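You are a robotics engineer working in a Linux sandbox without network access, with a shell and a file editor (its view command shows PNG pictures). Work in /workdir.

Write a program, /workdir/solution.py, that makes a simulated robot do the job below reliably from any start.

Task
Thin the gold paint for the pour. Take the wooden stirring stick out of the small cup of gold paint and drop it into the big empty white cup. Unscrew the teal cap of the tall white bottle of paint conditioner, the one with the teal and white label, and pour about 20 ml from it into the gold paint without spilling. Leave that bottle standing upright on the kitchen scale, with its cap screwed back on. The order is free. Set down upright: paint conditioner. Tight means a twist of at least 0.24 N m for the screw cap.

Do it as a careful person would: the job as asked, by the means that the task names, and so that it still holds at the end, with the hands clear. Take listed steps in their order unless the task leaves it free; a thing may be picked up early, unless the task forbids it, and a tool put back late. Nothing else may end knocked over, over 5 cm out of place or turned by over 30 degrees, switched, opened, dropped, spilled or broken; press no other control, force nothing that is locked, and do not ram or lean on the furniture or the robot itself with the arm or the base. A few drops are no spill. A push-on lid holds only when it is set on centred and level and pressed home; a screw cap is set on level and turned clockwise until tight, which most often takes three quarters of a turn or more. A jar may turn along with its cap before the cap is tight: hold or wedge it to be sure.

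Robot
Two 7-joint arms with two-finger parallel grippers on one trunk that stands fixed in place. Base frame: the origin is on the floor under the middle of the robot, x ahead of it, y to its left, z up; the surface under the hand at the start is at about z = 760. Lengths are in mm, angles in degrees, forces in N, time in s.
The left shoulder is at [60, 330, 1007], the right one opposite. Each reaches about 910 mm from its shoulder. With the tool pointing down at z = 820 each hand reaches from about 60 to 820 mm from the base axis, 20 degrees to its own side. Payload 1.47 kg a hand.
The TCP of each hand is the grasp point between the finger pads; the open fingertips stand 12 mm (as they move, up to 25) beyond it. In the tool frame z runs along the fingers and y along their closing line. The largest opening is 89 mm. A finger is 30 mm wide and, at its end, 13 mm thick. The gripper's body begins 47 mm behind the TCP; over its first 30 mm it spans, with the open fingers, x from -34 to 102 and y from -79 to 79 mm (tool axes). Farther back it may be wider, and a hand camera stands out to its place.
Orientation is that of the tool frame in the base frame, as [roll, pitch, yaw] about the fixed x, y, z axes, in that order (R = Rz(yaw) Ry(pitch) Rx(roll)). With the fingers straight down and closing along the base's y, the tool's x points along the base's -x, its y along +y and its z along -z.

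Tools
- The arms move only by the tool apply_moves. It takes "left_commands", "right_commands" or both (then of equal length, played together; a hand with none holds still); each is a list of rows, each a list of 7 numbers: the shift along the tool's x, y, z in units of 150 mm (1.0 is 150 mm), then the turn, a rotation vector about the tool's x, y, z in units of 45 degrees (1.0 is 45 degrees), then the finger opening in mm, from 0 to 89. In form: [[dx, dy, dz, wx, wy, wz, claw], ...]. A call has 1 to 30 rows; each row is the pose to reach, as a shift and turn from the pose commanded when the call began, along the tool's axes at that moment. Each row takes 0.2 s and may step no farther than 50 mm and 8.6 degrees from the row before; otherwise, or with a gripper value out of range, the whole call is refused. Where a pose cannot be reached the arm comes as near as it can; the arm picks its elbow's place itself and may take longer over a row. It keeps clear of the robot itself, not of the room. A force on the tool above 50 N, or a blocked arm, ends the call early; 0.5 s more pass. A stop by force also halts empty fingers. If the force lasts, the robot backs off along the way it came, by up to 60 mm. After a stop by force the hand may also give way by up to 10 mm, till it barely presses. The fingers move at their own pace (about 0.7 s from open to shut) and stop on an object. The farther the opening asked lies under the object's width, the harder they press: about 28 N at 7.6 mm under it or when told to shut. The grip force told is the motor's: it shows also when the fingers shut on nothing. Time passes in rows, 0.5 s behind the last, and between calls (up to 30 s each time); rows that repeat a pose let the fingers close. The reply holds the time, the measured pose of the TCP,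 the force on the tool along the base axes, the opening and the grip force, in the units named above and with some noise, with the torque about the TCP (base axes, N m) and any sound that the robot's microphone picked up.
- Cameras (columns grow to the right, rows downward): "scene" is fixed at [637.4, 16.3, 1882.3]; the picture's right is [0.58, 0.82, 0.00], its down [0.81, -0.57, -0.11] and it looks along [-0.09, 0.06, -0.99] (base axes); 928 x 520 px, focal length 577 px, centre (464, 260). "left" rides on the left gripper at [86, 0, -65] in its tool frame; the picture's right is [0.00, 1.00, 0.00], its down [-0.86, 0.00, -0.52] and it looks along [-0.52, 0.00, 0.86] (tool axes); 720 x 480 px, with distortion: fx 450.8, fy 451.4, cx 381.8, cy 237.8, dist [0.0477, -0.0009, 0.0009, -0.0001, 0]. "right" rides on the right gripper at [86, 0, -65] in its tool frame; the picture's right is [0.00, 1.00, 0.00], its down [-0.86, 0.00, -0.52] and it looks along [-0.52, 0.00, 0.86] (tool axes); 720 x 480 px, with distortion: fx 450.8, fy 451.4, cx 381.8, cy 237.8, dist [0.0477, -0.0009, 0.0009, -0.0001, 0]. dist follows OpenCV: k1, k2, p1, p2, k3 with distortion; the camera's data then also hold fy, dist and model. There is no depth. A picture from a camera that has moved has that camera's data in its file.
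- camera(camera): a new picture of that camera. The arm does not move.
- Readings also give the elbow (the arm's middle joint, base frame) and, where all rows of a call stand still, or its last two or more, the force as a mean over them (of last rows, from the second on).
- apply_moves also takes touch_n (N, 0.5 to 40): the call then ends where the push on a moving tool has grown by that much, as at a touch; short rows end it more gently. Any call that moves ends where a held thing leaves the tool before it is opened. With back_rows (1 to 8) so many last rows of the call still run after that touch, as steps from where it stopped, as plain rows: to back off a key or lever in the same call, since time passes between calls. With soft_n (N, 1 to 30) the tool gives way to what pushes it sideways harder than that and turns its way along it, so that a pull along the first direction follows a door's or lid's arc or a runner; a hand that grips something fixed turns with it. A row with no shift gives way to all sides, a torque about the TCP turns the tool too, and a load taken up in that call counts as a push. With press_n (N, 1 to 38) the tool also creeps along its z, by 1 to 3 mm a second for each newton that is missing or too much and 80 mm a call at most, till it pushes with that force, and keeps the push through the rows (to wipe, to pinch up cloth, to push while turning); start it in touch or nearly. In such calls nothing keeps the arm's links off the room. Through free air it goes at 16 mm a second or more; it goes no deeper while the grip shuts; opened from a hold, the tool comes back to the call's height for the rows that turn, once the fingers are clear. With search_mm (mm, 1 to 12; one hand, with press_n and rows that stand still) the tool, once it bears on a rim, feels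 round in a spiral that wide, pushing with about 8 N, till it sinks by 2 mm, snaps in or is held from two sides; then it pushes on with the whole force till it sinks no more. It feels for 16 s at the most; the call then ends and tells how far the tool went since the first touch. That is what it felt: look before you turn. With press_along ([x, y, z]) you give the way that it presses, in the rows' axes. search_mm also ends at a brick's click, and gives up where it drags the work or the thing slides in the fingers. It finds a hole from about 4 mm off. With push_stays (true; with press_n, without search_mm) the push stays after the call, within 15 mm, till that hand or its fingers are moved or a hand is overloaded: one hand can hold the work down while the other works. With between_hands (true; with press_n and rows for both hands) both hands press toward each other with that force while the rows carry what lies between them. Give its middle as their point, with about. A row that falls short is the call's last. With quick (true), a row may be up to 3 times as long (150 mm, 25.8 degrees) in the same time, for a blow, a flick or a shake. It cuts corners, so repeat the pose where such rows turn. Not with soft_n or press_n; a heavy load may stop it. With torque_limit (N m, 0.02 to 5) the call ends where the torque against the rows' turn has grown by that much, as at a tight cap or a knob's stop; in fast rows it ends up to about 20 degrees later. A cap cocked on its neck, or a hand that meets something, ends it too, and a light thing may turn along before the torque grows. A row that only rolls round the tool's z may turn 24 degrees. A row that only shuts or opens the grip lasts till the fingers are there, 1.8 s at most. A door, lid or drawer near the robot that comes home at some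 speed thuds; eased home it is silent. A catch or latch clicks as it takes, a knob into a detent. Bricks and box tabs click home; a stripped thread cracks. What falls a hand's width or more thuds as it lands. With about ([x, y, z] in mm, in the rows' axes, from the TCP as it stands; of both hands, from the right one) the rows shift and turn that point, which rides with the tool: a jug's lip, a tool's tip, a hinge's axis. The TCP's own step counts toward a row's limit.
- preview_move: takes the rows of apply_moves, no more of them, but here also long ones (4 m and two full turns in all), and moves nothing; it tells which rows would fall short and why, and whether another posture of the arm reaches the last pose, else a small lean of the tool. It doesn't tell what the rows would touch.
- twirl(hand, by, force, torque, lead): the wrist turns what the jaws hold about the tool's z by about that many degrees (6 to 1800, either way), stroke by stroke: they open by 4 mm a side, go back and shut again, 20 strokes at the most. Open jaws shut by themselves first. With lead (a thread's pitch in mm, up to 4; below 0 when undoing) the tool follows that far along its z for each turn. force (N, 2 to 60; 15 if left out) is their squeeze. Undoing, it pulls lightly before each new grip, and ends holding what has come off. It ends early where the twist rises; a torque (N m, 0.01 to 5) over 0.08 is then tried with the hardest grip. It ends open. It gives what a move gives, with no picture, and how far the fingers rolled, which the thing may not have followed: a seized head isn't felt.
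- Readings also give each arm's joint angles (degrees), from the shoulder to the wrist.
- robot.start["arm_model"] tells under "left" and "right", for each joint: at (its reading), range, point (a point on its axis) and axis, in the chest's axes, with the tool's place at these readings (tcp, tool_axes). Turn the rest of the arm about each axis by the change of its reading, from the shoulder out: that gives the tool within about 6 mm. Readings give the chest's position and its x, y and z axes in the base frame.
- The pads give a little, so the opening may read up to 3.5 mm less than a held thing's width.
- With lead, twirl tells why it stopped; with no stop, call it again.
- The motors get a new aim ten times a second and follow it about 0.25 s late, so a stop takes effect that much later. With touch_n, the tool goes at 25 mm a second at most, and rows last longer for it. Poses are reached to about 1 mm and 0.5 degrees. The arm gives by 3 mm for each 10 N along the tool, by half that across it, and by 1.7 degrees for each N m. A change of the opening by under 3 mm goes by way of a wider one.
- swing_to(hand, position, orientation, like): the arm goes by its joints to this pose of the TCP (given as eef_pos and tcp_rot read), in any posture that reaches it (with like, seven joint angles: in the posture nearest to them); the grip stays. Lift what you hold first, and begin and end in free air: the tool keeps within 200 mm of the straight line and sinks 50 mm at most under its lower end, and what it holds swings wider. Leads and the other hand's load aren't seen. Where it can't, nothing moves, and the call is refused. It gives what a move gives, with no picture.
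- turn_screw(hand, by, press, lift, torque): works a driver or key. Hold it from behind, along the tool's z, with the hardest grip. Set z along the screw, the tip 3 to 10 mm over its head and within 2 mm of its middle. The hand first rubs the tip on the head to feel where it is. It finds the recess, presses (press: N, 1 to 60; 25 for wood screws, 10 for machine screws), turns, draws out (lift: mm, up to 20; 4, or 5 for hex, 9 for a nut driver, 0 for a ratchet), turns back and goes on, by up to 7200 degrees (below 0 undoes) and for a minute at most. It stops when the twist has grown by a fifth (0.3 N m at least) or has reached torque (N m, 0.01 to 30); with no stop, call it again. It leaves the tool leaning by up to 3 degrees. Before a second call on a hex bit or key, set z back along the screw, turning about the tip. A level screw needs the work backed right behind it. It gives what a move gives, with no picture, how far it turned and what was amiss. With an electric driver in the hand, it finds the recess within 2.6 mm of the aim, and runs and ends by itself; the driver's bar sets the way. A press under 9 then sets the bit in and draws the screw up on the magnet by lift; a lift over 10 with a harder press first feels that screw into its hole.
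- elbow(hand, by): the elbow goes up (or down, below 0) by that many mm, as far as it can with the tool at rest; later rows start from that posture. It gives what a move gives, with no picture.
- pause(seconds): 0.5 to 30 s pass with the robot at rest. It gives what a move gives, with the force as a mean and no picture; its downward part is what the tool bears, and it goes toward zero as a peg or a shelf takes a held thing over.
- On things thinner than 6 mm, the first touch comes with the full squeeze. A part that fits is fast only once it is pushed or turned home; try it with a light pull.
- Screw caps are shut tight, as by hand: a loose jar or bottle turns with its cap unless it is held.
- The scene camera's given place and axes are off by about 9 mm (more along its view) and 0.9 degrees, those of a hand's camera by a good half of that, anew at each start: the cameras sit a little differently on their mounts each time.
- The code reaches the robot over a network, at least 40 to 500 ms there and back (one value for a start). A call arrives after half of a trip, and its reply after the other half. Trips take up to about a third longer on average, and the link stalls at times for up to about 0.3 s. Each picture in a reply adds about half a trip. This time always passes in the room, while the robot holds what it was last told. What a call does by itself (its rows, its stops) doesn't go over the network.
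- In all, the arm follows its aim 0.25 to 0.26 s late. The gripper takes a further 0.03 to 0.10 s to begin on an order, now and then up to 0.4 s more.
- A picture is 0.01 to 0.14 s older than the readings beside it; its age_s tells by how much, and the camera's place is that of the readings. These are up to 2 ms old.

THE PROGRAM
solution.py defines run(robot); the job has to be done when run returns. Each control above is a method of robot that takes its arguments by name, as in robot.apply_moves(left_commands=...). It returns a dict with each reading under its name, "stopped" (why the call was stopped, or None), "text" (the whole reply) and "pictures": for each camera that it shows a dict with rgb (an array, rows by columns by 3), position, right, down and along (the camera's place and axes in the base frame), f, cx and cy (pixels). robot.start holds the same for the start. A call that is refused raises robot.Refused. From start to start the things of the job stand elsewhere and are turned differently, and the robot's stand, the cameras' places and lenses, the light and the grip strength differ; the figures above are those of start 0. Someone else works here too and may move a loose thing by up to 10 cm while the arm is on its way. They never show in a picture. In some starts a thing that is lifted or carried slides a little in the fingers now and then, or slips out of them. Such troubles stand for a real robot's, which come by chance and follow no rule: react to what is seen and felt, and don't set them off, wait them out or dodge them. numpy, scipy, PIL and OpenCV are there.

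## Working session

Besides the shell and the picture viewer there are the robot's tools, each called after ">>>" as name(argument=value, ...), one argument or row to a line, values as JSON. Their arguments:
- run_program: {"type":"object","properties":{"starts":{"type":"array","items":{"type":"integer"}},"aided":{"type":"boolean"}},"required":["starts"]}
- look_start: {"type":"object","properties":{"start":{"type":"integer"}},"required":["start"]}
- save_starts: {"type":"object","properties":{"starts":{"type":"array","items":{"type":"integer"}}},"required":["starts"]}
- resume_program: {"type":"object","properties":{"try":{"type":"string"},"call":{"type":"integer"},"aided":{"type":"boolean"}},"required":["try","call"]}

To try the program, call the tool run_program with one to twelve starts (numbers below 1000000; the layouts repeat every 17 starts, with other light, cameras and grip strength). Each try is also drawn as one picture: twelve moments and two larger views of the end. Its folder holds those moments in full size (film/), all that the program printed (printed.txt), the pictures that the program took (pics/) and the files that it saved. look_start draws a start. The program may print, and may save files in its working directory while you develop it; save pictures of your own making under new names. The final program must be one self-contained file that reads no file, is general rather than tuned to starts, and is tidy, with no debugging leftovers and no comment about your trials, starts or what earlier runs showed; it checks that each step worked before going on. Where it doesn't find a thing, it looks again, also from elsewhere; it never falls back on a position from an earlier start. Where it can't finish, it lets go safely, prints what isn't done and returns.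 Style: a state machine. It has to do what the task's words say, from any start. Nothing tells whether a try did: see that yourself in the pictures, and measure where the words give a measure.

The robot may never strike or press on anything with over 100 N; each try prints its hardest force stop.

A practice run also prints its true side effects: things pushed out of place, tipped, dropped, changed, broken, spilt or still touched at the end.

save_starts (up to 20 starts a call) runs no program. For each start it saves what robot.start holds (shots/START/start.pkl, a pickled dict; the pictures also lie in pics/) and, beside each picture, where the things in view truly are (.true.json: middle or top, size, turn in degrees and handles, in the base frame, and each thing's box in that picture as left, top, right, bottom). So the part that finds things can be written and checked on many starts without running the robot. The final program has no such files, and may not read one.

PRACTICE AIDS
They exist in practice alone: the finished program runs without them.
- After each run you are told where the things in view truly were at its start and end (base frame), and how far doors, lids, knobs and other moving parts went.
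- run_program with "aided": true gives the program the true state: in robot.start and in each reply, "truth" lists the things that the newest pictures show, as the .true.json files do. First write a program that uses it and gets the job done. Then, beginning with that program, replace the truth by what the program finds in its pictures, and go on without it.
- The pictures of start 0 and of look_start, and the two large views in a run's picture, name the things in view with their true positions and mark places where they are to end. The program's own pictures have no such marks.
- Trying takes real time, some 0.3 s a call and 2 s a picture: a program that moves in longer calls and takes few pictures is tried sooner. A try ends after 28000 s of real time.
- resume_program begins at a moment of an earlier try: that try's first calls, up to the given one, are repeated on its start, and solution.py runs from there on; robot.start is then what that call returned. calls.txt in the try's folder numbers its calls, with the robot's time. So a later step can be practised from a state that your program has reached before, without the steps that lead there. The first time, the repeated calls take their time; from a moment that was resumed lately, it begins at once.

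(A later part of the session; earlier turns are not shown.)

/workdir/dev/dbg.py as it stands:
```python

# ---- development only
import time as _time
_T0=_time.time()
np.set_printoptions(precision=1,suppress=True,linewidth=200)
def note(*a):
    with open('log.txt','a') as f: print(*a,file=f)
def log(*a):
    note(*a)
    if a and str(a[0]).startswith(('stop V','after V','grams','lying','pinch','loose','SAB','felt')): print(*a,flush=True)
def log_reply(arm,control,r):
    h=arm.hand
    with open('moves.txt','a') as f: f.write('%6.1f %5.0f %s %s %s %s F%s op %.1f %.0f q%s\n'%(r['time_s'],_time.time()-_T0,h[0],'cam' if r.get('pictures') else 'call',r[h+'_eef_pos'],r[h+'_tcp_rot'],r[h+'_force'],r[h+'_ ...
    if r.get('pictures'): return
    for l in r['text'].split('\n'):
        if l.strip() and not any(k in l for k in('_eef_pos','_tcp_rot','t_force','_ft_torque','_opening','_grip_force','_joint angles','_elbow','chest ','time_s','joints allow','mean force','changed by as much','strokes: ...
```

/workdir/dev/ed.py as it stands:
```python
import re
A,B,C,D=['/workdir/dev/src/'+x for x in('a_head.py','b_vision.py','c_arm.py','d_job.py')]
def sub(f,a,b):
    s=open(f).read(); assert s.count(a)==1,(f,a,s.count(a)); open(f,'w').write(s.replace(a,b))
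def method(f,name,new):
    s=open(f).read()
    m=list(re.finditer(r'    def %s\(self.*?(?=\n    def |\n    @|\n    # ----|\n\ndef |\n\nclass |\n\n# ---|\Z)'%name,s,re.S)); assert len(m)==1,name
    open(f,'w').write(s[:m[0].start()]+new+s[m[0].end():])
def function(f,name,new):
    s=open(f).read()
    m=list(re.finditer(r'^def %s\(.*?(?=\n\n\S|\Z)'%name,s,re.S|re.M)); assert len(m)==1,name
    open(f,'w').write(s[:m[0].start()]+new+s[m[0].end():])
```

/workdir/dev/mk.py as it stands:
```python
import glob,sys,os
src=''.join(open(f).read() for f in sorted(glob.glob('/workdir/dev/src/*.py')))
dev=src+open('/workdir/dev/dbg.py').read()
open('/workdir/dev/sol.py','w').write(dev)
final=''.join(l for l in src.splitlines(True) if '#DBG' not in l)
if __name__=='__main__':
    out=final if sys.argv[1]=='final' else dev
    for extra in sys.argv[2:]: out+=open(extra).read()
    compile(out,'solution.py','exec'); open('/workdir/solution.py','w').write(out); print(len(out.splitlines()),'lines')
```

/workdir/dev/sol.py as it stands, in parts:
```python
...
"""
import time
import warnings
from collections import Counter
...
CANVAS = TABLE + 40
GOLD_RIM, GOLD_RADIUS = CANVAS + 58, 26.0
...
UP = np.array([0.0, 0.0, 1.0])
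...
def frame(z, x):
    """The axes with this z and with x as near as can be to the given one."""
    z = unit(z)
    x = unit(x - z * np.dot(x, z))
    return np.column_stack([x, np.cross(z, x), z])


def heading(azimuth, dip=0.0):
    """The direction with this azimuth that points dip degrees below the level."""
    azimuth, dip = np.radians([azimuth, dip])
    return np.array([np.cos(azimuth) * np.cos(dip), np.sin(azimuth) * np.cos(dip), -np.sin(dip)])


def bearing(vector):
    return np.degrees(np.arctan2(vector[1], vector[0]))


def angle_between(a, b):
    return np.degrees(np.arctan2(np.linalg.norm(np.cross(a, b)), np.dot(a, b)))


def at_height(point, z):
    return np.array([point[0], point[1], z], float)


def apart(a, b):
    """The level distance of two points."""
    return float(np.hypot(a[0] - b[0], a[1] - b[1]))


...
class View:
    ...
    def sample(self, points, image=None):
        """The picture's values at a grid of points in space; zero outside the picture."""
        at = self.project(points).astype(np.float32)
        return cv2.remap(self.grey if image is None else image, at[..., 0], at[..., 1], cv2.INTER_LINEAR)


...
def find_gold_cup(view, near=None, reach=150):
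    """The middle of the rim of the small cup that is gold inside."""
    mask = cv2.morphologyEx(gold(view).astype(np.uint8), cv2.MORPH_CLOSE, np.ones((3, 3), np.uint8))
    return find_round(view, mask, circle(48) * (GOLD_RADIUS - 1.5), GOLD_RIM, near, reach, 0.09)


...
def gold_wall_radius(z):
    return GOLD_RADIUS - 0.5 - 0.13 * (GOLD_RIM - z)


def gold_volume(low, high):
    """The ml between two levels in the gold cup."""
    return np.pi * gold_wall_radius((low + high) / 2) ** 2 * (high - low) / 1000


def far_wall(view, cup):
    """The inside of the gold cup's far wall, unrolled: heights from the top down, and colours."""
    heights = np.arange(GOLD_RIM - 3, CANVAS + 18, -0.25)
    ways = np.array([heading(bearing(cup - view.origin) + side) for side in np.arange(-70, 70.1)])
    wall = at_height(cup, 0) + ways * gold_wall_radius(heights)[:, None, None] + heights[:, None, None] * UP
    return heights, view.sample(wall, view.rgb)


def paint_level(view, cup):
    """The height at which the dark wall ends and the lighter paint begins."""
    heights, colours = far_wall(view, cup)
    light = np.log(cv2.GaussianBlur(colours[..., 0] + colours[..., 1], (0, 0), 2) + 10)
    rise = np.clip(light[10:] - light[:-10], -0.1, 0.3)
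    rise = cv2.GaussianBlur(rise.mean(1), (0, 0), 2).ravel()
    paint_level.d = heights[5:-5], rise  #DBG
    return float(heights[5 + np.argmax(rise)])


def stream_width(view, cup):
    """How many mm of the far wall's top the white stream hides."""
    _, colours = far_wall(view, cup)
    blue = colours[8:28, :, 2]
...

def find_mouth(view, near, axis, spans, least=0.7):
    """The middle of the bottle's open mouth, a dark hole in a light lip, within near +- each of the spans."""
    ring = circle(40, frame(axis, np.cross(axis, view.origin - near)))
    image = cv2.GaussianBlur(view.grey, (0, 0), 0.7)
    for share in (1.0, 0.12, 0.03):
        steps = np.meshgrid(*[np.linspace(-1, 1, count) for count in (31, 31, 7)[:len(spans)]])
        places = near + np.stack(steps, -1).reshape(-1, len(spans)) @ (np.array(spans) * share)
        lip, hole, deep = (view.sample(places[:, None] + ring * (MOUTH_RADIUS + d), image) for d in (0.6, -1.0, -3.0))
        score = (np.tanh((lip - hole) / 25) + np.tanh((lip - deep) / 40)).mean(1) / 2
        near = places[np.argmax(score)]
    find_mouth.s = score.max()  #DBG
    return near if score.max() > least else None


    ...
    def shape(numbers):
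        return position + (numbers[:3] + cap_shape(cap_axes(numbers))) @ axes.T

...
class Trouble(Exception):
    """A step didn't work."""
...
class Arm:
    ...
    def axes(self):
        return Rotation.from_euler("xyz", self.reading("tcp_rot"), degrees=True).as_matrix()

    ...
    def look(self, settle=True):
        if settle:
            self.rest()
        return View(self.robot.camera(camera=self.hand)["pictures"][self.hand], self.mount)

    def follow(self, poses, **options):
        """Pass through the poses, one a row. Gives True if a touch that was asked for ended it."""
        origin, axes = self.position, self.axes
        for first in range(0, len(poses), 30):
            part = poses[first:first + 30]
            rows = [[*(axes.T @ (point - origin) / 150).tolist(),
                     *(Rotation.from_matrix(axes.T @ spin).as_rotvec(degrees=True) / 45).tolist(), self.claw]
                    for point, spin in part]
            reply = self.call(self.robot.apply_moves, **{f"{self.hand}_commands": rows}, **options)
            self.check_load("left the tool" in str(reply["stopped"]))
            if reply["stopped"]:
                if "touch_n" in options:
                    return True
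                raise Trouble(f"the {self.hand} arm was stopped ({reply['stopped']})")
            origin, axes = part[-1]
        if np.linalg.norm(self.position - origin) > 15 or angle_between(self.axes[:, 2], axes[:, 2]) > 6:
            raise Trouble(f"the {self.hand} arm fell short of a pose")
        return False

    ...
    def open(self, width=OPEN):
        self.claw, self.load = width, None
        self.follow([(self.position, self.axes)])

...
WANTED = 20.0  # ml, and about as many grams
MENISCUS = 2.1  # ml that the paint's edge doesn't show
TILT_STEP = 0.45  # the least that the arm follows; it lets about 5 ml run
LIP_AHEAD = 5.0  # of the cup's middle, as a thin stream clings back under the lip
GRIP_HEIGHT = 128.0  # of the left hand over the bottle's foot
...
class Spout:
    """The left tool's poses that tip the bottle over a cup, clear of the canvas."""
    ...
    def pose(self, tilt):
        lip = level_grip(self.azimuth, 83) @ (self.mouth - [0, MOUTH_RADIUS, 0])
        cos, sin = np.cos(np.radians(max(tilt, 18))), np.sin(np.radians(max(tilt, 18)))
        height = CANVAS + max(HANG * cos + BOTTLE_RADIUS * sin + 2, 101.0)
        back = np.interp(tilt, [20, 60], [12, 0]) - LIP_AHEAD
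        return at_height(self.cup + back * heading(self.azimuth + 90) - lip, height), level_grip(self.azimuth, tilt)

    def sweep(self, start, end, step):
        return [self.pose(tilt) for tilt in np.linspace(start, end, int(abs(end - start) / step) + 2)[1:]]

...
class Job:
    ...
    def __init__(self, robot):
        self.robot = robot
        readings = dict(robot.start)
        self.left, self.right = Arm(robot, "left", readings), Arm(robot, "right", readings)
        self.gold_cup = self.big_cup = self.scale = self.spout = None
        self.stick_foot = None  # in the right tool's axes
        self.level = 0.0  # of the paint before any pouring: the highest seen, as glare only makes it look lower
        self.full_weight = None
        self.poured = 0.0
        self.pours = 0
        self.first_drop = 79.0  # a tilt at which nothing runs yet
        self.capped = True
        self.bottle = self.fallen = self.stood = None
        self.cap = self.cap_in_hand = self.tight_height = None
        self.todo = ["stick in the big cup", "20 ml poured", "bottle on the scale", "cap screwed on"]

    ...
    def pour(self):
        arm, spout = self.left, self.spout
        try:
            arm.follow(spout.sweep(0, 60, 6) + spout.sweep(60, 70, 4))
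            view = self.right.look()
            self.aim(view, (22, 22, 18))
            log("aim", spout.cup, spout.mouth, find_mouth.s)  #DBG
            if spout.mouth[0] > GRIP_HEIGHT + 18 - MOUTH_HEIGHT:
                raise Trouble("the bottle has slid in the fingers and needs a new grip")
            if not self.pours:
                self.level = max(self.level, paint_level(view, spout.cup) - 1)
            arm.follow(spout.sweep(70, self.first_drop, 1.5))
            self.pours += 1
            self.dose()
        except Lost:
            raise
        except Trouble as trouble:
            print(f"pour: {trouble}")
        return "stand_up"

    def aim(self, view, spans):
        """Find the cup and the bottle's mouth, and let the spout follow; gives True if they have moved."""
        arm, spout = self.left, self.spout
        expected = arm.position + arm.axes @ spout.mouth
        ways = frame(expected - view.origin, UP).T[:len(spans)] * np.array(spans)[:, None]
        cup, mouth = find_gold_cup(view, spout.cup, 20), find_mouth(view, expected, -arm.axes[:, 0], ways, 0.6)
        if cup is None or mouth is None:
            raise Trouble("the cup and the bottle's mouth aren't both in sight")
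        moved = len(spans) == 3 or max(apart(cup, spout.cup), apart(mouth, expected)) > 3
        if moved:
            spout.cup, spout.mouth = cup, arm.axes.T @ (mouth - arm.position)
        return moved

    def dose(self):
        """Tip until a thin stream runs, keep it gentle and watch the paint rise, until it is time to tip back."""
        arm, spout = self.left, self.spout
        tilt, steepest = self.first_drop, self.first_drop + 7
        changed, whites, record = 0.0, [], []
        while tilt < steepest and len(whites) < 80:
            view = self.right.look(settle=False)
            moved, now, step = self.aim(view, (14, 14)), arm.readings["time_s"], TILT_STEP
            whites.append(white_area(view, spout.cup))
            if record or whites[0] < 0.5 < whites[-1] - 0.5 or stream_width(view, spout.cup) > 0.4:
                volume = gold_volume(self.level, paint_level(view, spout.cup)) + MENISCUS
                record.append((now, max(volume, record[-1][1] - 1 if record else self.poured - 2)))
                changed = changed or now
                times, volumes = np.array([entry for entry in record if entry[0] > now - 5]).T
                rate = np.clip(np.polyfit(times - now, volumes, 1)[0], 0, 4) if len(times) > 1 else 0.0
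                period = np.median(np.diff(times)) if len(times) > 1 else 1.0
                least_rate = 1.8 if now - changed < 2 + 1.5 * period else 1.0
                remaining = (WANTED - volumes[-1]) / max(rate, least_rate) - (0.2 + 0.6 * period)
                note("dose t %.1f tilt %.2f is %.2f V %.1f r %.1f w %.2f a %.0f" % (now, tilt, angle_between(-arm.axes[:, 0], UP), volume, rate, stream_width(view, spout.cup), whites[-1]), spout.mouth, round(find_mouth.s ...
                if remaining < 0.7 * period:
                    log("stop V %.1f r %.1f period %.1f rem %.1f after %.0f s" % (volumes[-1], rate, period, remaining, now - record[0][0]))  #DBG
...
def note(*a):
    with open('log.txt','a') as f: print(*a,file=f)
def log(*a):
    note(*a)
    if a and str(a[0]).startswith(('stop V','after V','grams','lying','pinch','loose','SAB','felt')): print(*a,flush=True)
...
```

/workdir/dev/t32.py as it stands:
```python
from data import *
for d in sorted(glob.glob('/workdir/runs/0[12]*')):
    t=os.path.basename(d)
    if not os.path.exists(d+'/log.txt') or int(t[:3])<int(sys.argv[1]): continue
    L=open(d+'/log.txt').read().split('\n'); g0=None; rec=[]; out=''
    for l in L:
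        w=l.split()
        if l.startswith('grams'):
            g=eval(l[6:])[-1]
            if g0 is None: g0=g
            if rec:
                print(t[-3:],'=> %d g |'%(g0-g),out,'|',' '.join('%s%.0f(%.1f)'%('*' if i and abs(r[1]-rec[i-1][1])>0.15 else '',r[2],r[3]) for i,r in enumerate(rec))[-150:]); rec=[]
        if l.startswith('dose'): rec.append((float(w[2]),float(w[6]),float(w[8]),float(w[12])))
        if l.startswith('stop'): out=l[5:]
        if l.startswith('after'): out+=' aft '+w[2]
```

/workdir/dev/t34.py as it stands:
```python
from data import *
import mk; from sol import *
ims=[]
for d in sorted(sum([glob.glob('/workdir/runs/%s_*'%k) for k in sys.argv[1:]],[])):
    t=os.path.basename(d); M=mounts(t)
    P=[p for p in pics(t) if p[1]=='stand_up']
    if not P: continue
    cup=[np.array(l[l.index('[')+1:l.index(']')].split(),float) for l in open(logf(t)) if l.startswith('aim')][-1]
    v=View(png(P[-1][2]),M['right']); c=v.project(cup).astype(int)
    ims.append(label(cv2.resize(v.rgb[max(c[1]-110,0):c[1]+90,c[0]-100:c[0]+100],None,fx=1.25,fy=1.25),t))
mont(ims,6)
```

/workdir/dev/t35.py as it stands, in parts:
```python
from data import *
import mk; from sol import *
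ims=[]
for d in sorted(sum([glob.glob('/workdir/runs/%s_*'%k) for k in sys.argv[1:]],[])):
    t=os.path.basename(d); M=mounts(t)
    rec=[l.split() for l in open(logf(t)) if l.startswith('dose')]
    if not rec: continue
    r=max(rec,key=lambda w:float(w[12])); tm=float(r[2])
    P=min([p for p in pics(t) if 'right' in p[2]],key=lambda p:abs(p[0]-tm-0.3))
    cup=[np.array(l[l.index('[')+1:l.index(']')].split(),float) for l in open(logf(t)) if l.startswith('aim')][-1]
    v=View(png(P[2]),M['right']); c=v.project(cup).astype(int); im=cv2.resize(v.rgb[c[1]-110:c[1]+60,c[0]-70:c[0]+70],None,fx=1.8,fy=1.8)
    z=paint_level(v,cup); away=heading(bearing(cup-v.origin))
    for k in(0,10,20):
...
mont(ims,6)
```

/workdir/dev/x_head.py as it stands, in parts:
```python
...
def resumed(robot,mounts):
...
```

```bash
cd /workdir/dev; python3 t32.py 22; python3 t34.py 022; cp /tmp/a.png /tmp/b.png; python3 t35.py 022; python3 - <<'E'
import cv2,numpy as np
a=cv2.imread('/tmp/a.png'); b=cv2.imread('/tmp/b.png'); w=min(a.shape[1],b.shape[1]); cv2.imwrite('/tmp/a.png',np.vstack([a[:,:w],b[:,:w]]))
E
grep -h "^dose" ../runs/022_start310/log.txt | cut -c1-75;  grep -h "^dose" ../runs/022_start305/log.txt | cut -c1-75; grep -h "^gold" ../runs/022_*/log.txt | cut -c1-45
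```

```text
300 => 22 g | V 17.8 r 0.9 period 1.3 rem 0.2 after 24 s aft 17.9 | 1(0.0) 1(0.0) 1(0.0) 1(0.0) *1(0.0) -0(1.1) 1(0.0) *2(1.9) 3(1.7) 5(0.0) 5(0.0) 5(0.0) *6(2.8) 9(2.9) 12(2.4) 15(0.0) 14(2.2) 17(0.0) 17(0.0) 18(1.5)
301 => 21 g | V 15.8 r 0.2 period 2.1 rem 0.9 after 24 s aft 18.8 | 2(0.0) 2(0.0) 2(0.0) *1(2.0) 3(0.0) *4(1.8) 8(1.1) 11(1.4) 13(0.6) 15(0.0) 15(0.0) *16(4.0)
302 => 20 g | V 18.2 r 1.7 period 1.4 rem -0.1 after 14 s aft 19.2 | 3(1.2) 4(1.4) 6(0.1) 6(0.0) 7(1.5) 8(0.4) 10(0.0) 11(1.7) 12(0.0) *12(3.8) 18(4.5)
303 => 21 g | V 16.6 r 0.8 period 1.7 rem 0.7 after 19 s aft 18.8 | 2(0.5) 2(0.0) 3(0.0) *3(2.9) 5(1.3) *6(1.5) 8(0.2) 10(2.1) 12(1.7) 14(1.3) 15(0.0) *17(3.9)
304 => 19 g | V 16.6 r 2.0 period 1.4 rem 0.7 after 14 s aft 17.4 | 3(1.2) 4(0.1) 5(0.1) 6(0.0) *6(1.7) 8(1.5) 9(0.0) 9(0.0) *10(3.0) 13(3.0) 17(2.2)
305 => 23 g | V 18.8 r 1.9 period 2.3 rem -1.0 after 26 s aft 20.7 | 1(2.5) -1(3.4) -1(0.0) *0(0.6) 3(0.1) 4(0.0) 4(0.1) 6(1.0) *7(2.7) 8(0.0) *10(1.8) 15(3.7) 19(3.2)
306 => 17 g | V 15.6 r 1.6 period 2.2 rem 1.1 after 22 s aft 14.3 | 2(0.0) -1(0.0) -1(0.0) *0(0.8) 3(1.9) 4(0.0) 5(1.4) 7(1.4) *8(1.8) 11(0.9) 16(0.3)
307 => 19 g | V 17.4 r 0.4 period 1.3 rem 0.4 after 17 s aft 17.9 | 2(2.5) 3(1.3) 4(0.7) 4(0.0) *4(1.6) 5(2.5) 6(0.0) *6(3.4) 10(1.5) 12(2.9) 15(2.7) 17(0.0) 17(0.0) 17(0.0) 17(3.0)
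308 => 18 g | V 15.5 r 0.8 period 2.0 rem 1.1 after 22 s aft 15.5 | 0(0.0) 3(0.0) 3(0.0) 3(0.0) *3(3.5) 5(0.4) *6(3.5) 9(2.6) 12(0.0) 12(0.0) 13(2.9) 16(3.5)
309 => 19 g | V 16.9 r 1.2 period 1.9 rem 0.4 after 18 s aft 17.3 | 1(1.7) 2(1.4) 4(0.9) *5(2.0) 9(0.9) 11(1.3) 12(0.0) 12(0.0) *14(0.1) 17(3.2)
310 => 24 g | V 19.8 r 1.6 period 1.9 rem -1.2 after 27 s aft 21.7 | 0(0.0) 0(0.0) 3(0.0) *3(0.7) 3(0.7) *5(1.8) *7(0.0) 7(0.0) *8(2.3) 11(0.8) 14(0.0) 14(0.0) *14(1.7) 15(0.7) *20(3.5)
311 => 20 g | V 17.1 r 0.6 period 2.1 rem 0.2 after 17 s aft 18.4 | 3(0.0) 3(0.0) 4(0.0) *5(0.6) 6(0.2) *8(3.1) 12(2.0) 14(0.0) 14(0.0) *17(1.0)
dose t 305.9 tilt 82.60 is 82.80 V 0.4 r 0.0 w 0.01 a 5 [-96.8   2.1   0.2]
dose t 307.9 tilt 82.60 is 82.80 V 0.0 r 0.0 w 0.00 a 32 [-96.8   2.1   0.2
dose t 310.0 tilt 82.60 is 82.80 V 3.4 r 0.8 w 0.00 a 48 [-96.8   2.1   0.2
dose t 311.7 tilt 83.25 is 83.10 V 3.4 r 0.9 w 0.71 a 29 [-96.8   2.1   0.2
dose t 313.7 tilt 83.25 is 83.10 V 3.4 r 0.0 w 0.73 a 52 [-96.8   2.1   0.2
dose t 315.6 tilt 83.55 is 83.50 V 4.6 r 0.3 w 1.82 a 68 [-96.8   2.1   0.2
dose t 317.6 tilt 83.55 is 83.70 V 6.6 r 0.8 w 0.00 a 43 [-96.8   2.1   0.2
dose t 319.7 tilt 83.55 is 83.70 V 6.6 r 0.5 w 0.00 a 42 [-96.8   2.1   0.2
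dose t 321.6 tilt 84.15 is 84.00 V 7.8 r 0.3 w 2.28 a 80 [-96.8   2.1   0.2
dose t 323.6 tilt 84.15 is 84.00 V 10.6 r 1.0 w 0.78 a 58 [-96.8   2.1   0.
dose t 325.7 tilt 84.15 is 84.00 V 13.5 r 1.4 w 0.00 a 57 [-96.8   2.1   0.
dose t 327.8 tilt 84.15 is 84.00 V 13.5 r 0.7 w 0.00 a 55 [-96.8   2.1   0.
dose t 329.5 tilt 84.45 is 84.30 V 13.5 r 0.0 w 1.73 a 77 [-96.8   2.1   0.
dose t 331.6 tilt 84.45 is 84.30 V 15.1 r 0.5 w 0.74 a 64 [-96.8   2.1   0.
dose t 333.3 tilt 84.75 is 85.00 V 19.8 r 1.6 w 3.55 a 113 [-96.8   2.1   0
dose t 343.1 tilt 82.60 is 82.70 V 0.6 r 0.0 w 2.51 a 30 [-93.7   2.3  -2.5
dose t 345.3 tilt 82.60 is 82.70 V -0.9 r 0.0 w 3.39 a 51 [-93.7   2.3  -2.
dose t 347.6 tilt 82.60 is 82.70 V -0.6 r 0.0 w 0.00 a 35 [-93.7   2.3  -2.
dose t 349.6 tilt 83.15 is 83.30 V 0.2 r 0.1 w 0.56 a 51 [-93.7   2.3  -2.5
dose t 351.9 tilt 83.15 is 83.30 V 2.9 r 0.8 w 0.06 a 35 [-93.7   2.3  -2.5
dose t 354.1 tilt 83.15 is 83.30 V 3.6 r 0.8 w 0.00 a 36 [-93.7   2.3  -2.5
dose t 356.1 tilt 83.75 is 83.30 V 4.4 r 0.4 w 0.05 a 58 [-93.7   2.3  -2.5
dose t 358.3 tilt 83.75 is 83.30 V 6.0 r 0.6 w 1.00 a 53 [-93.7   2.3  -2.5
dose t 360.2 tilt 83.75 is 83.90 V 6.8 r 0.6 w 2.74 a 58 [-93.7   2.3  -2.5
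dose t 362.5 tilt 83.75 is 83.90 V 7.6 r 0.4 w 0.00 a 43 [-93.7   2.3  -2.5
dose t 364.4 tilt 84.35 is 84.50 V 10.0 r 0.8 w 1.79 a 38 [-93.7   2.3  -2.
dose t 366.7 tilt 84.35 is 84.50 V 14.6 r 1.7 w 3.73 a 126 [-93.7   2.3  -2
dose t 369.0 tilt 84.35 is 84.50 V 18.8 r 1.9 w 3.21 a 107 [-93.7   2.3  -2
gold [874.1 -18.3 858. ] level 832.375 stick 
gold [874.   30.7 858. ] level 831.75 stick (
gold [824.5 -16.4 858. ] level 831.25 stick (
gold [875.   81.7 858. ] level 831.75 stick (
gold [873.8  81.6 858. ] level 831.25 stick (
gold [823.4  31.2 858. ] level 832.0 stick (a
gold [874.  81. 858.] level 831.875 stick (ar
gold [824.7  32.8 858. ] level 831.5 stick (a
gold [824.8  31.2 858. ] level 831.375 stick 
gold [774.9  32.6 858. ] level 831.875 stick 
gold [823.5  31.9 858. ] level 831.625 stick 
gold [773.3  31.1 858. ] level 831.75 stick (
```

View /tmp/a.png

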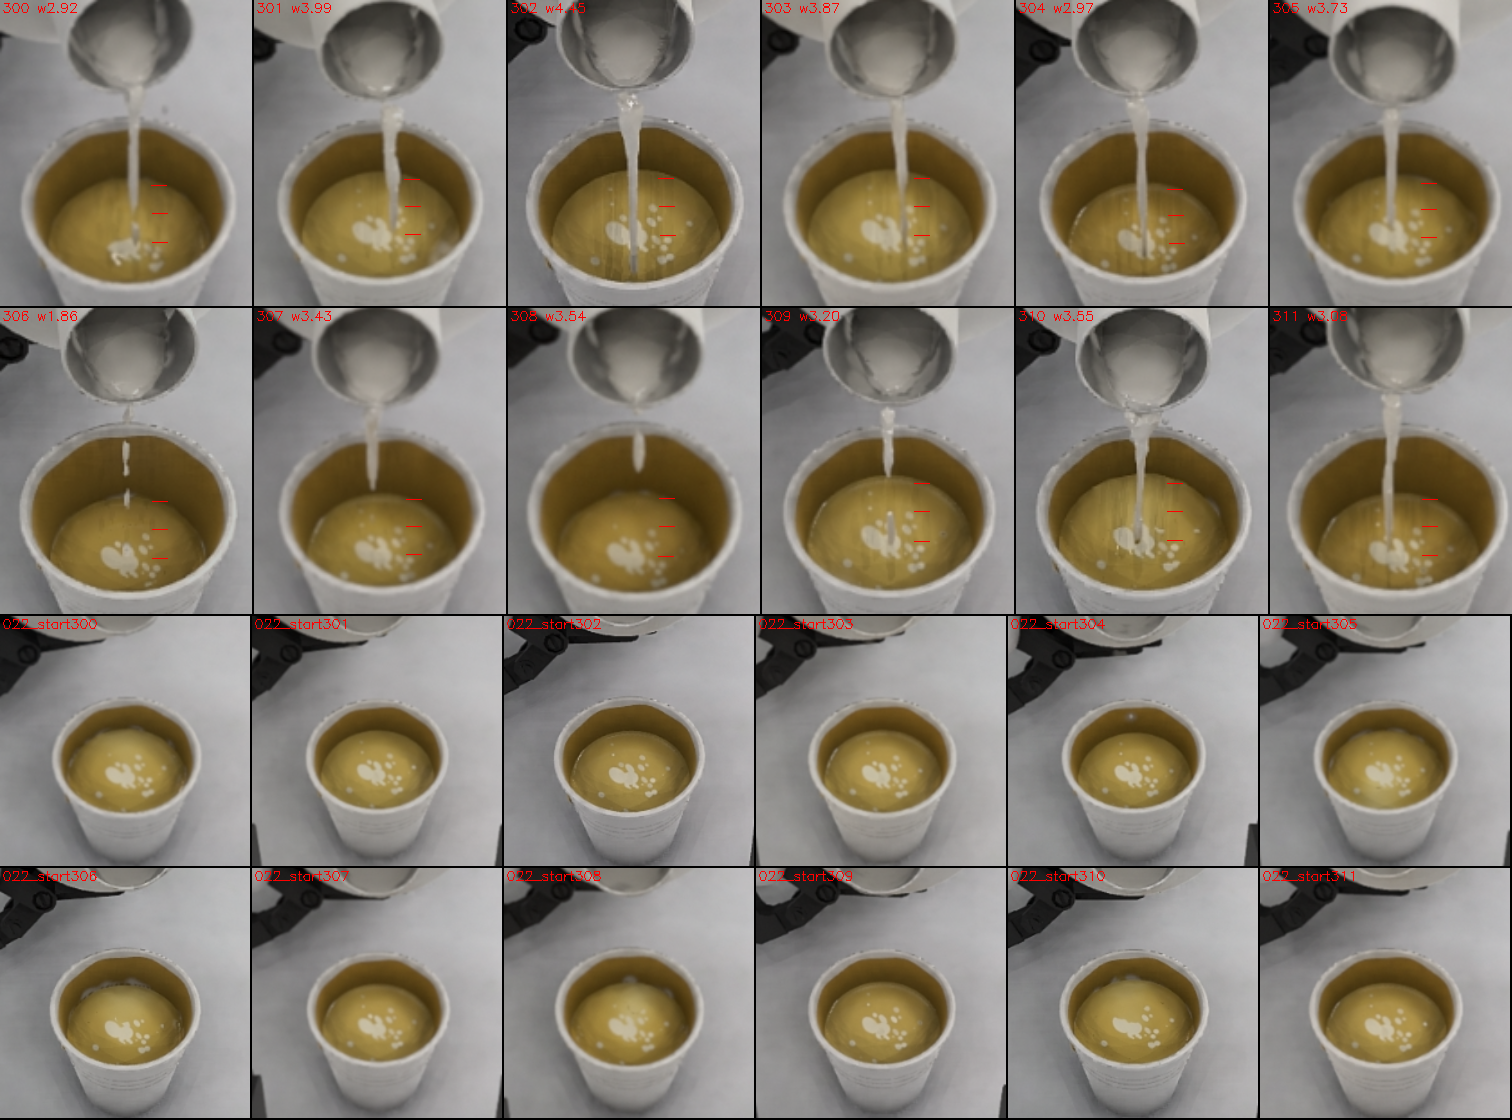

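```bash
cd /workdir/dev; cp -r src src_v4; grep -E "^(== pour|spout|mount|gold)" ../runs/022_start310/log.txt | cut -c1-100; awk '$2>262 && $2<290' ../runs/022_start310/calls.txt | cut -c1-100; cat x_cap.py | head -30
```

```text
mount right [-0.618, 2.46, 0.515, 0.527, -0.216, 0.509]
mount left [-0.036, 2.281, 3.071, 0.626, 0.03, 0.021]
gold [823.5  31.9 858. ] level 831.625 stick (array([ 783.9,    4.3,  900.9, -143.9,   56.7,   48.1]
spout [823.5  31.5 858. ] -33.36096720680803
== pour 283.2
138 262.9 s apply_moves
139 264.3 s apply_moves
140 265.6 s apply_moves
141 267.0 s apply_moves
142 268.3 s apply_moves
143 269.7 s apply_moves
144 271.1 s apply_moves
145 273.1 s apply_moves
146 274.4 s apply_moves
147 275.8 s apply_moves
148 276.8 s apply_moves
149 277.2 s camera
150 278.7 s apply_moves
151 279.9 s apply_moves
152 281.9 s apply_moves
153 283.2 s apply_moves
154 286.9 s apply_moves
155 288.3 s pause
156 288.7 s camera
def run(robot):
    job=resumed(robot,([3.441, 5.064, 13.226, 0.337, 0.177, -0.268],[3.026, -1.574, -0.636, 0.051, 0.407, 0.002]))
    arm=job.right; arm.claw=0.0
    r=robot.camera(camera='right'); print(r['taken'])
    t=robot.pause(seconds=0.5)['time_s']; u=robot.pause(seconds=0.5)['time_s']; time.sleep(1.25); print(u-t,robot.pause(seconds=0.5)['time_s']-u)
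    arm.move(arm.position+30*UP,step=8)
    rng=np.random.default_rng(1)
    spot=np.array([650,-160,TABLE])
    for k in range(9):
        h=[250,150,300,80,200,300,250,150,300][k]
        arm.travel(spot+320*UP,pointing(arm.outwards(spot),90)); arm.move(spot+h*UP)
        arm.open(52); arm.rest(3); arm.park()
        v=job.scene()
        c=[(apart(v.on_level(m,TABLE+12),spot),v.on_level(m,TABLE+12),a) for m,e,a in blobs(teal(v),40)]
        c.sort(key=lambda c:c[0]); print(k,h,[(x[1].round(0).tolist(),x[2]) for x in c[:3]])
        p=c[0][1]
        if c[0][0]>300: break
        arm.swing(*viewing(p,arm.outwards(p),90,300,5)); v=arm.look()
        m=min(blobs(teal(v,True),300),key=lambda b:np.linalg.norm(b[0]-v.project(p))); p=v.on_level(m[0],TABLE+12)
        arm.travel(p+66*UP,pointing(arm.outwards(p),90)); v=arm.look()
        m=min(blobs(teal(v,True),300),key=lambda b:np.linalg.norm(b[0]-v.project(p))); p=v.on_level(m[0],TABLE+12)
        print('   at',p,find_cap(v,p,40,TABLE+18))
        arm.open(60)
        arm.move(at_height(p,TABLE+60)); arm.move(at_height(p,TABLE+25),step=4,touch=3)
        arm.grip('cap',10,45); arm.load=None; print('   grip',arm.reading('opening'),arm.position)
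```

```bash
cd /workdir/dev; python3 - <<'E'
from ed import *
method(D,'dose','''    def dose(self):
        """Pour in sips, tipping farther as they get small, and see after each how far the paint has risen."""
        arm, spout, volume = self.left, self.spout, max(self.poured, MENISCUS)
        for _ in range(24):
            arm.follow([spout.pose(self.tilt + more) for more in SIP])
            view = self.right.look(settle=False)
            before, volume = volume, max(volume - 1, gold_volume(self.level, paint_level(view, spout.cup)) + MENISCUS)
            log("sip t %.1f tilt %.2f is %.2f V %.1f" % (arm.readings["time_s"], self.tilt, angle_between(-arm.axes[:, 0], UP), volume), spout.mouth, round(find_mouth.s, 2))  #DBG
            if volume > WANTED - 1.2:
                return
            self.aim(view, (14, 14))
            self.tilt += np.interp(volume - before, [0, min(3.5, WANTED - volume)], [0.45, 0.0])
''')
sub(D,'TILT_STEP = 0.45  # the least that the arm follows; it lets about 5 ml run\n','SIP = (0.75, 1.5, 1.5, 1.5, 1.5, 1.5, 0.75, 0.0)  # degrees of tilt, a row each\n')
sub(D,"self.first_drop = 79.0  # a tilt at which nothing runs yet","self.tilt = 79.5  # of the bottle between sips, when nothing runs")
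sub(D,"spout.sweep(70, self.first_drop, 1.5)","spout.sweep(70, self.tilt, 1.5)")
E
cat > x_d.py <<'E'

CASES={310:(([-0.618, 2.46, 0.515, 0.527, -0.216, 0.509],[-0.036, 2.281, 3.071, 0.626, 0.03, 0.021]),[823.5,31.5,858.],-33.36,831.625,[384,-30,0.])}
def run(robot):
    m,cup,az,level,scale=CASES[310]
    job=resumed(robot,m); job.left.claw=0.0; job.left.load='bottle'; job.right.claw=52.0
    job.gold_cup=np.array(cup); job.spout=Spout(job.gold_cup,az); job.level=level; job.scale=np.array(scale); job.capped=False; job.full_weight=624
    log('mount','right',m[0]); 
    for s in('pour','stand_up','set_on_scale','weigh'):
        log('==',s,job.left.readings['time_s']); getattr(job,s)()
    print(job.poured); print(''.join(l for l in open('log.txt') if l.startswith('sip')))
E
python3 mk.py dev x_head.py x_d.py
```

```text
1570 lines
```

>>> resume_program(
  try="022_start310",
  call=153,
)

```text
start 310: the program ran to its end; ended at 377 s after 61 calls; force stops 0; side effects: none; picture: runs/023_start310/film.png
truly, at the start (base frame, mm): gold stirring stick middle [810.0, 22.0, 852.0], turned -145.0 degrees; big cup middle [557.0, -330.0, 819.0], turned -179.0 degrees; paint conditioner bottle middle [375.0, 260.0, 869.0], turned -146.0 degrees; gold paint cup middle [824.0, 32.0, 829.0], turned -90.0 degrees; kitchen scale pan top [488.0, -30.0, 778.0], turned -90.0 degrees; screw cap middle [375.0, 260.0, 973.0], turned -146.0 degrees; kitchen scale tare button middle [384.0, -85.0, 779.0], slid to -0.0 (shut 0.0, open 2.0); kitchen scale middle [470.0, -30.0, 769.0], turned -90.0 degrees
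truly, at the end (base frame, mm): gold stirring stick middle [550.0, -331.0, 812.0], turned 171.0 degrees; big cup middle [557.0, -330.0, 819.0], turned -179.0 degrees; paint conditioner bottle middle [489.0, -31.0, 887.0], turned -128.0 degrees; gold paint cup middle [824.0, 32.0, 829.0], turned -90.0 degrees; kitchen scale pan top [488.0, -30.0, 778.0], turned -90.0 degrees; kitchen scale middle [470.0, -30.0, 769.0], turned -90.0 degrees; kitchen scale tare button middle [384.0, -85.0, 779.0], slid to -0.0 (shut 0.0, open 2.0); screw cap middle [392.0, -190.0, 769.0], turned -140.0 degrees; riser block middle [727.0, -74.0, 772.0], turned -91.0 degrees; riser block middle [726.0, 173.0, 772.0], turned -94.0 degrees; canvas middle [850.0, 50.0, 791.0], turned -90.0 degrees; gold paint flip lid middle [823.0, -290.0, 858.0], turned to -0.0 degrees (shut 0.0, open 150.0); flip-top cap middle [823.0, -290.0, 848.0], turned -168.0 degrees; metallic gold paint bottle middle [823.0, -290.0, 806.0], turned -168.0 degrees; screw cap middle [783.0, -364.0, 893.0], turned -162.0 degrees; absorbent pad middle [906.0, 51.0, 761.0]
truly, parts that move: kitchen scale tare button slides from 0 (shut) to 2 (open) mm: -0 at the start, -0 to -0 on the way, -0 at the end; gold paint flip lid turns from 0 (shut) to 150 (open) degrees: -0 at the start, -0 to -0 on the way, -0 at the end; hair dryer switch slides from 0 (shut) to 20 (open) mm: -0 at the start, -0 to -0 on the way, -0 at the end
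after V 20.8
grams [601, 601]
23.0
sip t 286.8 tilt 79.50 is 79.50 V 3.1 [-96.5   2.5   0.2] 0.99
sip t 290.0 tilt 79.83 is 80.00 V 2.7 [-96.5   2.5   0.2] 0.98
sip t 293.1 tilt 80.28 is 80.30 V 2.7 [-96.5   2.5   0.2] 0.98
sip t 296.3 tilt 80.73 is 80.50 V 2.3 [-96.5   2.5   0.2] 0.98
sip t 299.4 tilt 81.18 is 81.50 V 1.3 [-96.5   2.5   0.2] 0.92
sip t 302.6 tilt 81.63 is 81.40 V 3.1 [-96.5   2.5   0.2] 0.93
sip t 305.8 tilt 81.85 is 82.00 V 3.4 [-96.5   2.5   0.2] 0.92
sip t 308.9 tilt 82.25 is 82.20 V 5.8 [-96.5   2.5   0.2] 0.88
sip t 312.3 tilt 82.40 is 82.30 V 8.2 [-96.5   2.5   0.2] 0.88
sip t 315.4 tilt 82.54 is 82.50 V 11.8 [-96.5   2.5   0.2] 0.87
sip t 318.6 tilt 82.54 is 82.50 V 13.9 [-96.5   2.5   0.2] 0.86
sip t 321.7 tilt 82.73 is 83.00 V 17.7 [-96.5   2.5   0.2] 0.88
sip t 324.9 tilt 82.73 is 82.50 V 18.5 [-96.5   2.5   0.2] 0.9
sip t 328.0 tilt 82.91 is 83.10 V 22.0 [-96.5   2.5   0.2] 0.88
```

```bash
cd /workdir/dev; python3 - <<'E'
from ed import *
sub(C,'''    def follow(self, poses, **options):
        """Pass through the poses, one a row. Gives True if a touch that was asked for ended it."""
        origin, axes = self.position, self.axes
''','''    def follow(self, poses, start=None, **options):
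        """Pass through the poses, one a row, from the measured pose or a given one. Gives True at an asked-for touch."""
        origin, axes = start or (self.position, self.axes)
''')
method(D,'dose','''    def dose(self):
        """Pour in sips, tipping farther as they get small, and see after each how far the paint has risen."""
        arm, spout, volume = self.left, self.spout, max(self.poured, MENISCUS)
        resting = spout.pose(self.tilt)
        for _ in range(30):
            sip = [spout.pose(self.tilt + more) for more in SIP]
            arm.follow(sip, resting)
            resting, view = sip[-1], self.right.look(settle=False)
            before, volume = volume, max(volume - 1, gold_volume(self.level, paint_level(view, spout.cup)) + MENISCUS)
            log("sip t %.1f tilt %.2f is %.2f V %.1f" % (arm.readings["time_s"], self.tilt, angle_between(-arm.axes[:, 0], UP), volume), spout.mouth, round(find_mouth.s, 2))  #DBG
            if volume > WANTED - 1.5:
                return
            self.aim(view, (14, 14))
            self.tilt += np.interp(volume - before, [0, 2.5], [0.4, 0.1] if volume < 6 else [0.25, 0.1])
''')
sub(D,'SIP = (0.75, 1.5, 1.5, 1.5, 1.5, 1.5, 0.75, 0.0)','SIP = (0.75, 1.5, 1.5, 1.5, 0.75, 0.0)')
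E
sed -i 's/^def run(robot):/WANTED=38\ndef run(robot):/' x_d.py; python3 mk.py dev x_head.py x_d.py
```

```text
1573 lines
```

>>> resume_program(
  try="022_start310",
  call=153,
)

```text
start 310: the program ran to its end; ended at 390 s after 75 calls; force stops 0; side effects: none; picture: runs/024_start310/film.png
truly, at the start (base frame, mm): gold stirring stick middle [810.0, 22.0, 852.0], turned -145.0 degrees; big cup middle [557.0, -330.0, 819.0], turned -179.0 degrees; paint conditioner bottle middle [375.0, 260.0, 869.0], turned -146.0 degrees; gold paint cup middle [824.0, 32.0, 829.0], turned -90.0 degrees; kitchen scale pan top [488.0, -30.0, 778.0], turned -90.0 degrees; screw cap middle [375.0, 260.0, 973.0], turned -146.0 degrees; kitchen scale tare button middle [384.0, -85.0, 779.0], slid to -0.0 (shut 0.0, open 2.0); kitchen scale middle [470.0, -30.0, 769.0], turned -90.0 degrees
truly, at the end (base frame, mm): gold stirring stick middle [550.0, -331.0, 812.0], turned 171.0 degrees; big cup middle [557.0, -330.0, 819.0], turned -179.0 degrees; paint conditioner bottle middle [488.0, -31.0, 887.0], turned -128.0 degrees; gold paint cup middle [824.0, 32.0, 829.0], turned -90.0 degrees; kitchen scale middle [470.0, -30.0, 769.0], turned -90.0 degrees; kitchen scale tare button middle [384.0, -85.0, 779.0], slid to -0.0 (shut 0.0, open 2.0); screw cap middle [392.0, -190.0, 769.0], turned -140.0 degrees; canvas middle [850.0, 50.0, 791.0], turned -90.0 degrees; gold paint flip lid middle [823.0, -290.0, 858.0], turned to -0.0 degrees (shut 0.0, open 150.0); metallic gold paint bottle middle [823.0, -290.0, 806.0], turned -168.0 degrees; screw cap middle [783.0, -364.0, 893.0], turned -162.0 degrees; absorbent pad middle [906.0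, 51.0, 761.0]
truly, parts that move: kitchen scale tare button slides from 0 (shut) to 2 (open) mm: -0 at the start, -0 to -0 on the way, -0 at the end; gold paint flip lid turns from 0 (shut) to 150 (open) degrees: -0 at the start, -0 to -0 on the way, -0 at the end; hair dryer switch slides from 0 (shut) to 20 (open) mm: -0 at the start, -0 to -0 on the way, -0 at the end
after V 35.0
grams [584, 584]
40.0
sip t 286.2 tilt 79.50 is 79.20 V 3.1 [-96.9   2.3   0.4] 0.99
sip t 288.9 tilt 79.78 is 79.80 V 3.1 [-96.9   2.3   0.4] 0.98
sip t 291.8 tilt 80.18 is 80.10 V 2.7 [-96.9   2.3   0.4] 0.98
sip t 294.6 tilt 80.58 is 80.40 V 2.7 [-96.9   2.3   0.4] 0.98
sip t 297.4 tilt 80.98 is 80.70 V 2.3 [-96.9   2.3   0.4] 0.96
sip t 300.2 tilt 81.38 is 81.40 V 2.3 [-96.9   2.3   0.4] 0.96
sip t 302.9 tilt 81.78 is 81.90 V 1.3 [-96.9   2.3   0.4] 0.92
sip t 305.7 tilt 82.18 is 82.10 V 2.7 [-96.9   2.3   0.4] 0.87
sip t 308.4 tilt 82.42 is 82.30 V 4.2 [-96.9   2.3   0.4] 0.86
sip t 311.2 tilt 82.63 is 82.50 V 6.2 [-96.9   2.3   0.4] 0.88
sip t 313.9 tilt 82.77 is 82.70 V 8.2 [-96.9   2.3   0.4] 0.89
sip t 316.6 tilt 82.90 is 82.90 V 9.0 [-96.9   2.3   0.4] 0.87
sip t 319.4 tilt 83.10 is 83.00 V 13.5 [-96.9   2.3   0.4] 0.85
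sip t 322.1 tilt 83.20 is 83.20 V 16.4 [-96.9   2.3   0.4] 0.85
sip t 324.9 tilt 83.30 is 83.20 V 19.8 [-96.9   2.3   0.4] 0.88
sip t 327.6 tilt 83.40 is 83.50 V 22.9 [-96.9   2.3   0.4] 0.85
sip t 330.4 tilt 83.50 is 83.40 V 26.0 [-96.9   2.3   0.4] 0.83
sip t 333.1 tilt 83.60 is 83.50 V 29.2 [-96.9   2.3   0.4] 0.86
sip t 335.9 tilt 83.70 is 83.80 V 32.4 [-96.9   2.3   0.4] 0.9
sip t 338.6 tilt 83.80 is 83.50 V 34.8 [-96.9   2.3   0.4] 0.9
sip t 341.3 tilt 83.91 is 84.00 V 39.1 [-96.9   2.3   0.4] 0.86
```

```bash
cd /workdir/dev; python3 - <<'E'
from ed import *
method(D,'dose','''    def dose(self):
        """Pour in sips of about 2 ml, and see after each how far the paint has risen."""
        arm, spout, volume = self.left, self.spout, max(self.poured, MENISCUS)
        resting = spout.pose(self.tilt)
        for _ in range(30):
            sip = [spout.pose(self.tilt + more) for more in SIP]
            arm.follow(sip, resting)
            resting, view = sip[-1], self.right.look(settle=False)
            before, volume = volume, max(volume - 1, gold_volume(self.level, paint_level(view, spout.cup)) + MENISCUS)
            note("sip t %.1f tilt %.2f is %.2f V %.1f" % (arm.readings["time_s"], self.tilt, angle_between(-arm.axes[:, 0], UP), volume), spout.mouth, round(find_mouth.s, 2))  #DBG
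            if volume > WANTED - 1.6:
                return
            self.aim(view, (14, 14))
            self.tilt += np.interp(volume - before, [0, 4], [0.3, -0.17])
''')
method(D,'aim','''    def aim(self, view, spans):
        """Find the cup and the bottle's mouth, across the view or in depth too, and let the spout follow."""
        arm, spout = self.left, self.spout
        expected = arm.position + arm.axes @ spout.mouth
        ways = frame(expected - view.origin, UP).T[:len(spans)] * np.array(spans)[:, None]
        cup, mouth = find_gold_cup(view, spout.cup, 20), find_mouth(view, expected, -arm.axes[:, 0], ways, 0.6)
        if cup is None or mouth is None:
            raise Trouble("the cup and the bottle's mouth aren't both in sight")
        if len(spans) == 3 or max(apart(cup, spout.cup), apart(mouth, expected)) > 3:
            spout.cup, spout.mouth = cup, arm.axes.T @ (mouth - arm.position)
''')
sub(D,"self.tilt = 79.5  #","self.tilt = 80.3  #")
sub(D,"LIP_AHEAD = 5.0","LIP_AHEAD = 4.0")
s=open(B).read()
a=s.index("def far_wall"); b=s.index("def find_mouth")
s=s[:a]+'''def paint_level(view, cup):
    """The height at which the gold cup's dark far wall ends and the lighter paint begins."""
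    heights = np.arange(GOLD_RIM - 3, CANVAS + 18, -0.25)
    ways = np.array([heading(bearing(cup - view.origin) + side) for side in np.arange(-70, 70.1)])
    wall = at_height(cup, 0) + ways * gold_wall_radius(heights)[:, None, None] + heights[:, None, None] * UP
    light = np.log(cv2.GaussianBlur(view.sample(wall, view.rgb)[..., :2].sum(2), (0, 0), 2) + 10)
    rise = np.clip(light[10:] - light[:-10], -0.1, 0.3)
    rise = cv2.GaussianBlur(rise.mean(1), (0, 0), 2).ravel()
    paint_level.d = heights[5:-5], rise  #DBG
    return float(heights[5 + np.argmax(rise)])


'''+s[b:]
open(B,'w').write(s)
sub(A,"import time\n","")
E
sed -i '/^WANTED=38/d' x_d.py; python3 mk.py final; python3 lint.py;  python3 mk.py dev x_head.py x_d.py; grep -n "time\." src/*.py
```

```text
1474 lines
undefined set()
unused defs {'recover_cap', 'recover_stick', 'recover_bottle'}
unused names {'_'}
unused attrs set()
unknown attrs set()
longest line 129
1546 lines
```

>>> resume_program(
  try="022_start310",
  call=153,
)

```text
start 310: the program ran to its end; ended at 380 s after 65 calls; force stops 0; side effects: none; picture: runs/025_start310/film.png
truly, at the start (base frame, mm): gold stirring stick middle [810.0, 22.0, 852.0], turned -145.0 degrees; big cup middle [557.0, -330.0, 819.0], turned -179.0 degrees; paint conditioner bottle middle [375.0, 260.0, 869.0], turned -146.0 degrees; gold paint cup middle [824.0, 32.0, 829.0], turned -90.0 degrees; kitchen scale pan top [488.0, -30.0, 778.0], turned -90.0 degrees; screw cap middle [375.0, 260.0, 973.0], turned -146.0 degrees; kitchen scale tare button middle [384.0, -85.0, 779.0], slid to -0.0 (shut 0.0, open 2.0); kitchen scale middle [470.0, -30.0, 769.0], turned -90.0 degrees
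truly, at the end (base frame, mm): gold stirring stick middle [550.0, -331.0, 812.0], turned 171.0 degrees; big cup middle [557.0, -330.0, 819.0], turned -179.0 degrees; paint conditioner bottle middle [489.0, -31.0, 887.0], turned -128.0 degrees; gold paint cup middle [824.0, 32.0, 829.0], turned -90.0 degrees; kitchen scale middle [470.0, -30.0, 769.0], turned -90.0 degrees; kitchen scale tare button middle [384.0, -85.0, 779.0], slid to -0.0 (shut 0.0, open 2.0); screw cap middle [392.0, -190.0, 769.0], turned -140.0 degrees; canvas middle [850.0, 50.0, 791.0], turned -90.0 degrees; gold paint flip lid middle [823.0, -290.0, 858.0], turned to -0.0 degrees (shut 0.0, open 150.0); metallic gold paint bottle middle [823.0, -290.0, 806.0], turned -168.0 degrees; screw cap middle [783.0, -364.0, 893.0], turned -162.0 degrees
truly, parts that move: kitchen scale tare button slides from 0 (shut) to 2 (open) mm: -0 at the start, -0 to -0 on the way, -0 at the end; gold paint flip lid turns from 0 (shut) to 150 (open) degrees: -0 at the start, -0 to -0 on the way, -0 at the end; hair dryer switch slides from 0 (shut) to 20 (open) mm: -0 at the start, -0 to -0 on the way, -0 at the end
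after V 16.4
grams [604, 604]
20.0
sip t 285.7 tilt 80.30 is 80.30 V 3.4 [-96.8   2.4   0.3] 0.99
sip t 289.2 tilt 80.44 is 80.40 V 3.1 [-96.8   2.4   0.3] 0.89
sip t 291.9 tilt 80.74 is 80.60 V 3.1 [-96.8   2.4   0.3] 0.93
sip t 294.7 tilt 81.04 is 81.20 V 3.1 [-96.8   2.4   0.3] 0.91
sip t 297.4 tilt 81.34 is 81.40 V 2.1 [-96.8   2.4   0.3] 0.92
sip t 300.4 tilt 81.64 is 82.00 V 1.1 [-96.8   2.4   0.3] 0.89
sip t 303.2 tilt 81.94 is 82.20 V 1.1 [-96.8   2.4   0.3] 0.88
sip t 305.9 tilt 82.23 is 82.50 V 3.1 [-96.8   2.4   0.3] 0.85
sip t 308.7 tilt 82.31 is 82.50 V 5.8 [-96.8   2.4   0.3] 0.86
sip t 311.5 tilt 82.29 is 82.50 V 7.4 [-96.8   2.4   0.3] 0.88
sip t 314.2 tilt 82.40 is 82.40 V 9.0 [-96.8   2.4   0.3] 0.89
sip t 316.9 tilt 82.51 is 82.50 V 9.0 [-96.8   2.4   0.3] 0.85
sip t 319.7 tilt 82.81 is 83.00 V 13.1 [-96.8   2.4   0.3] 0.87
sip t 322.4 tilt 82.64 is 82.60 V 14.3 [-96.8   2.4   0.3] 0.86
sip t 325.1 tilt 82.80 is 82.90 V 17.3 [-96.8   2.4   0.3] 0.87
sip t 327.8 tilt 82.75 is 83.00 V 19.8 [-96.8   2.4   0.3] 0.86
```

```bash
cd /workdir/dev; python3 mk.py dev
```

```text
1527 lines
```

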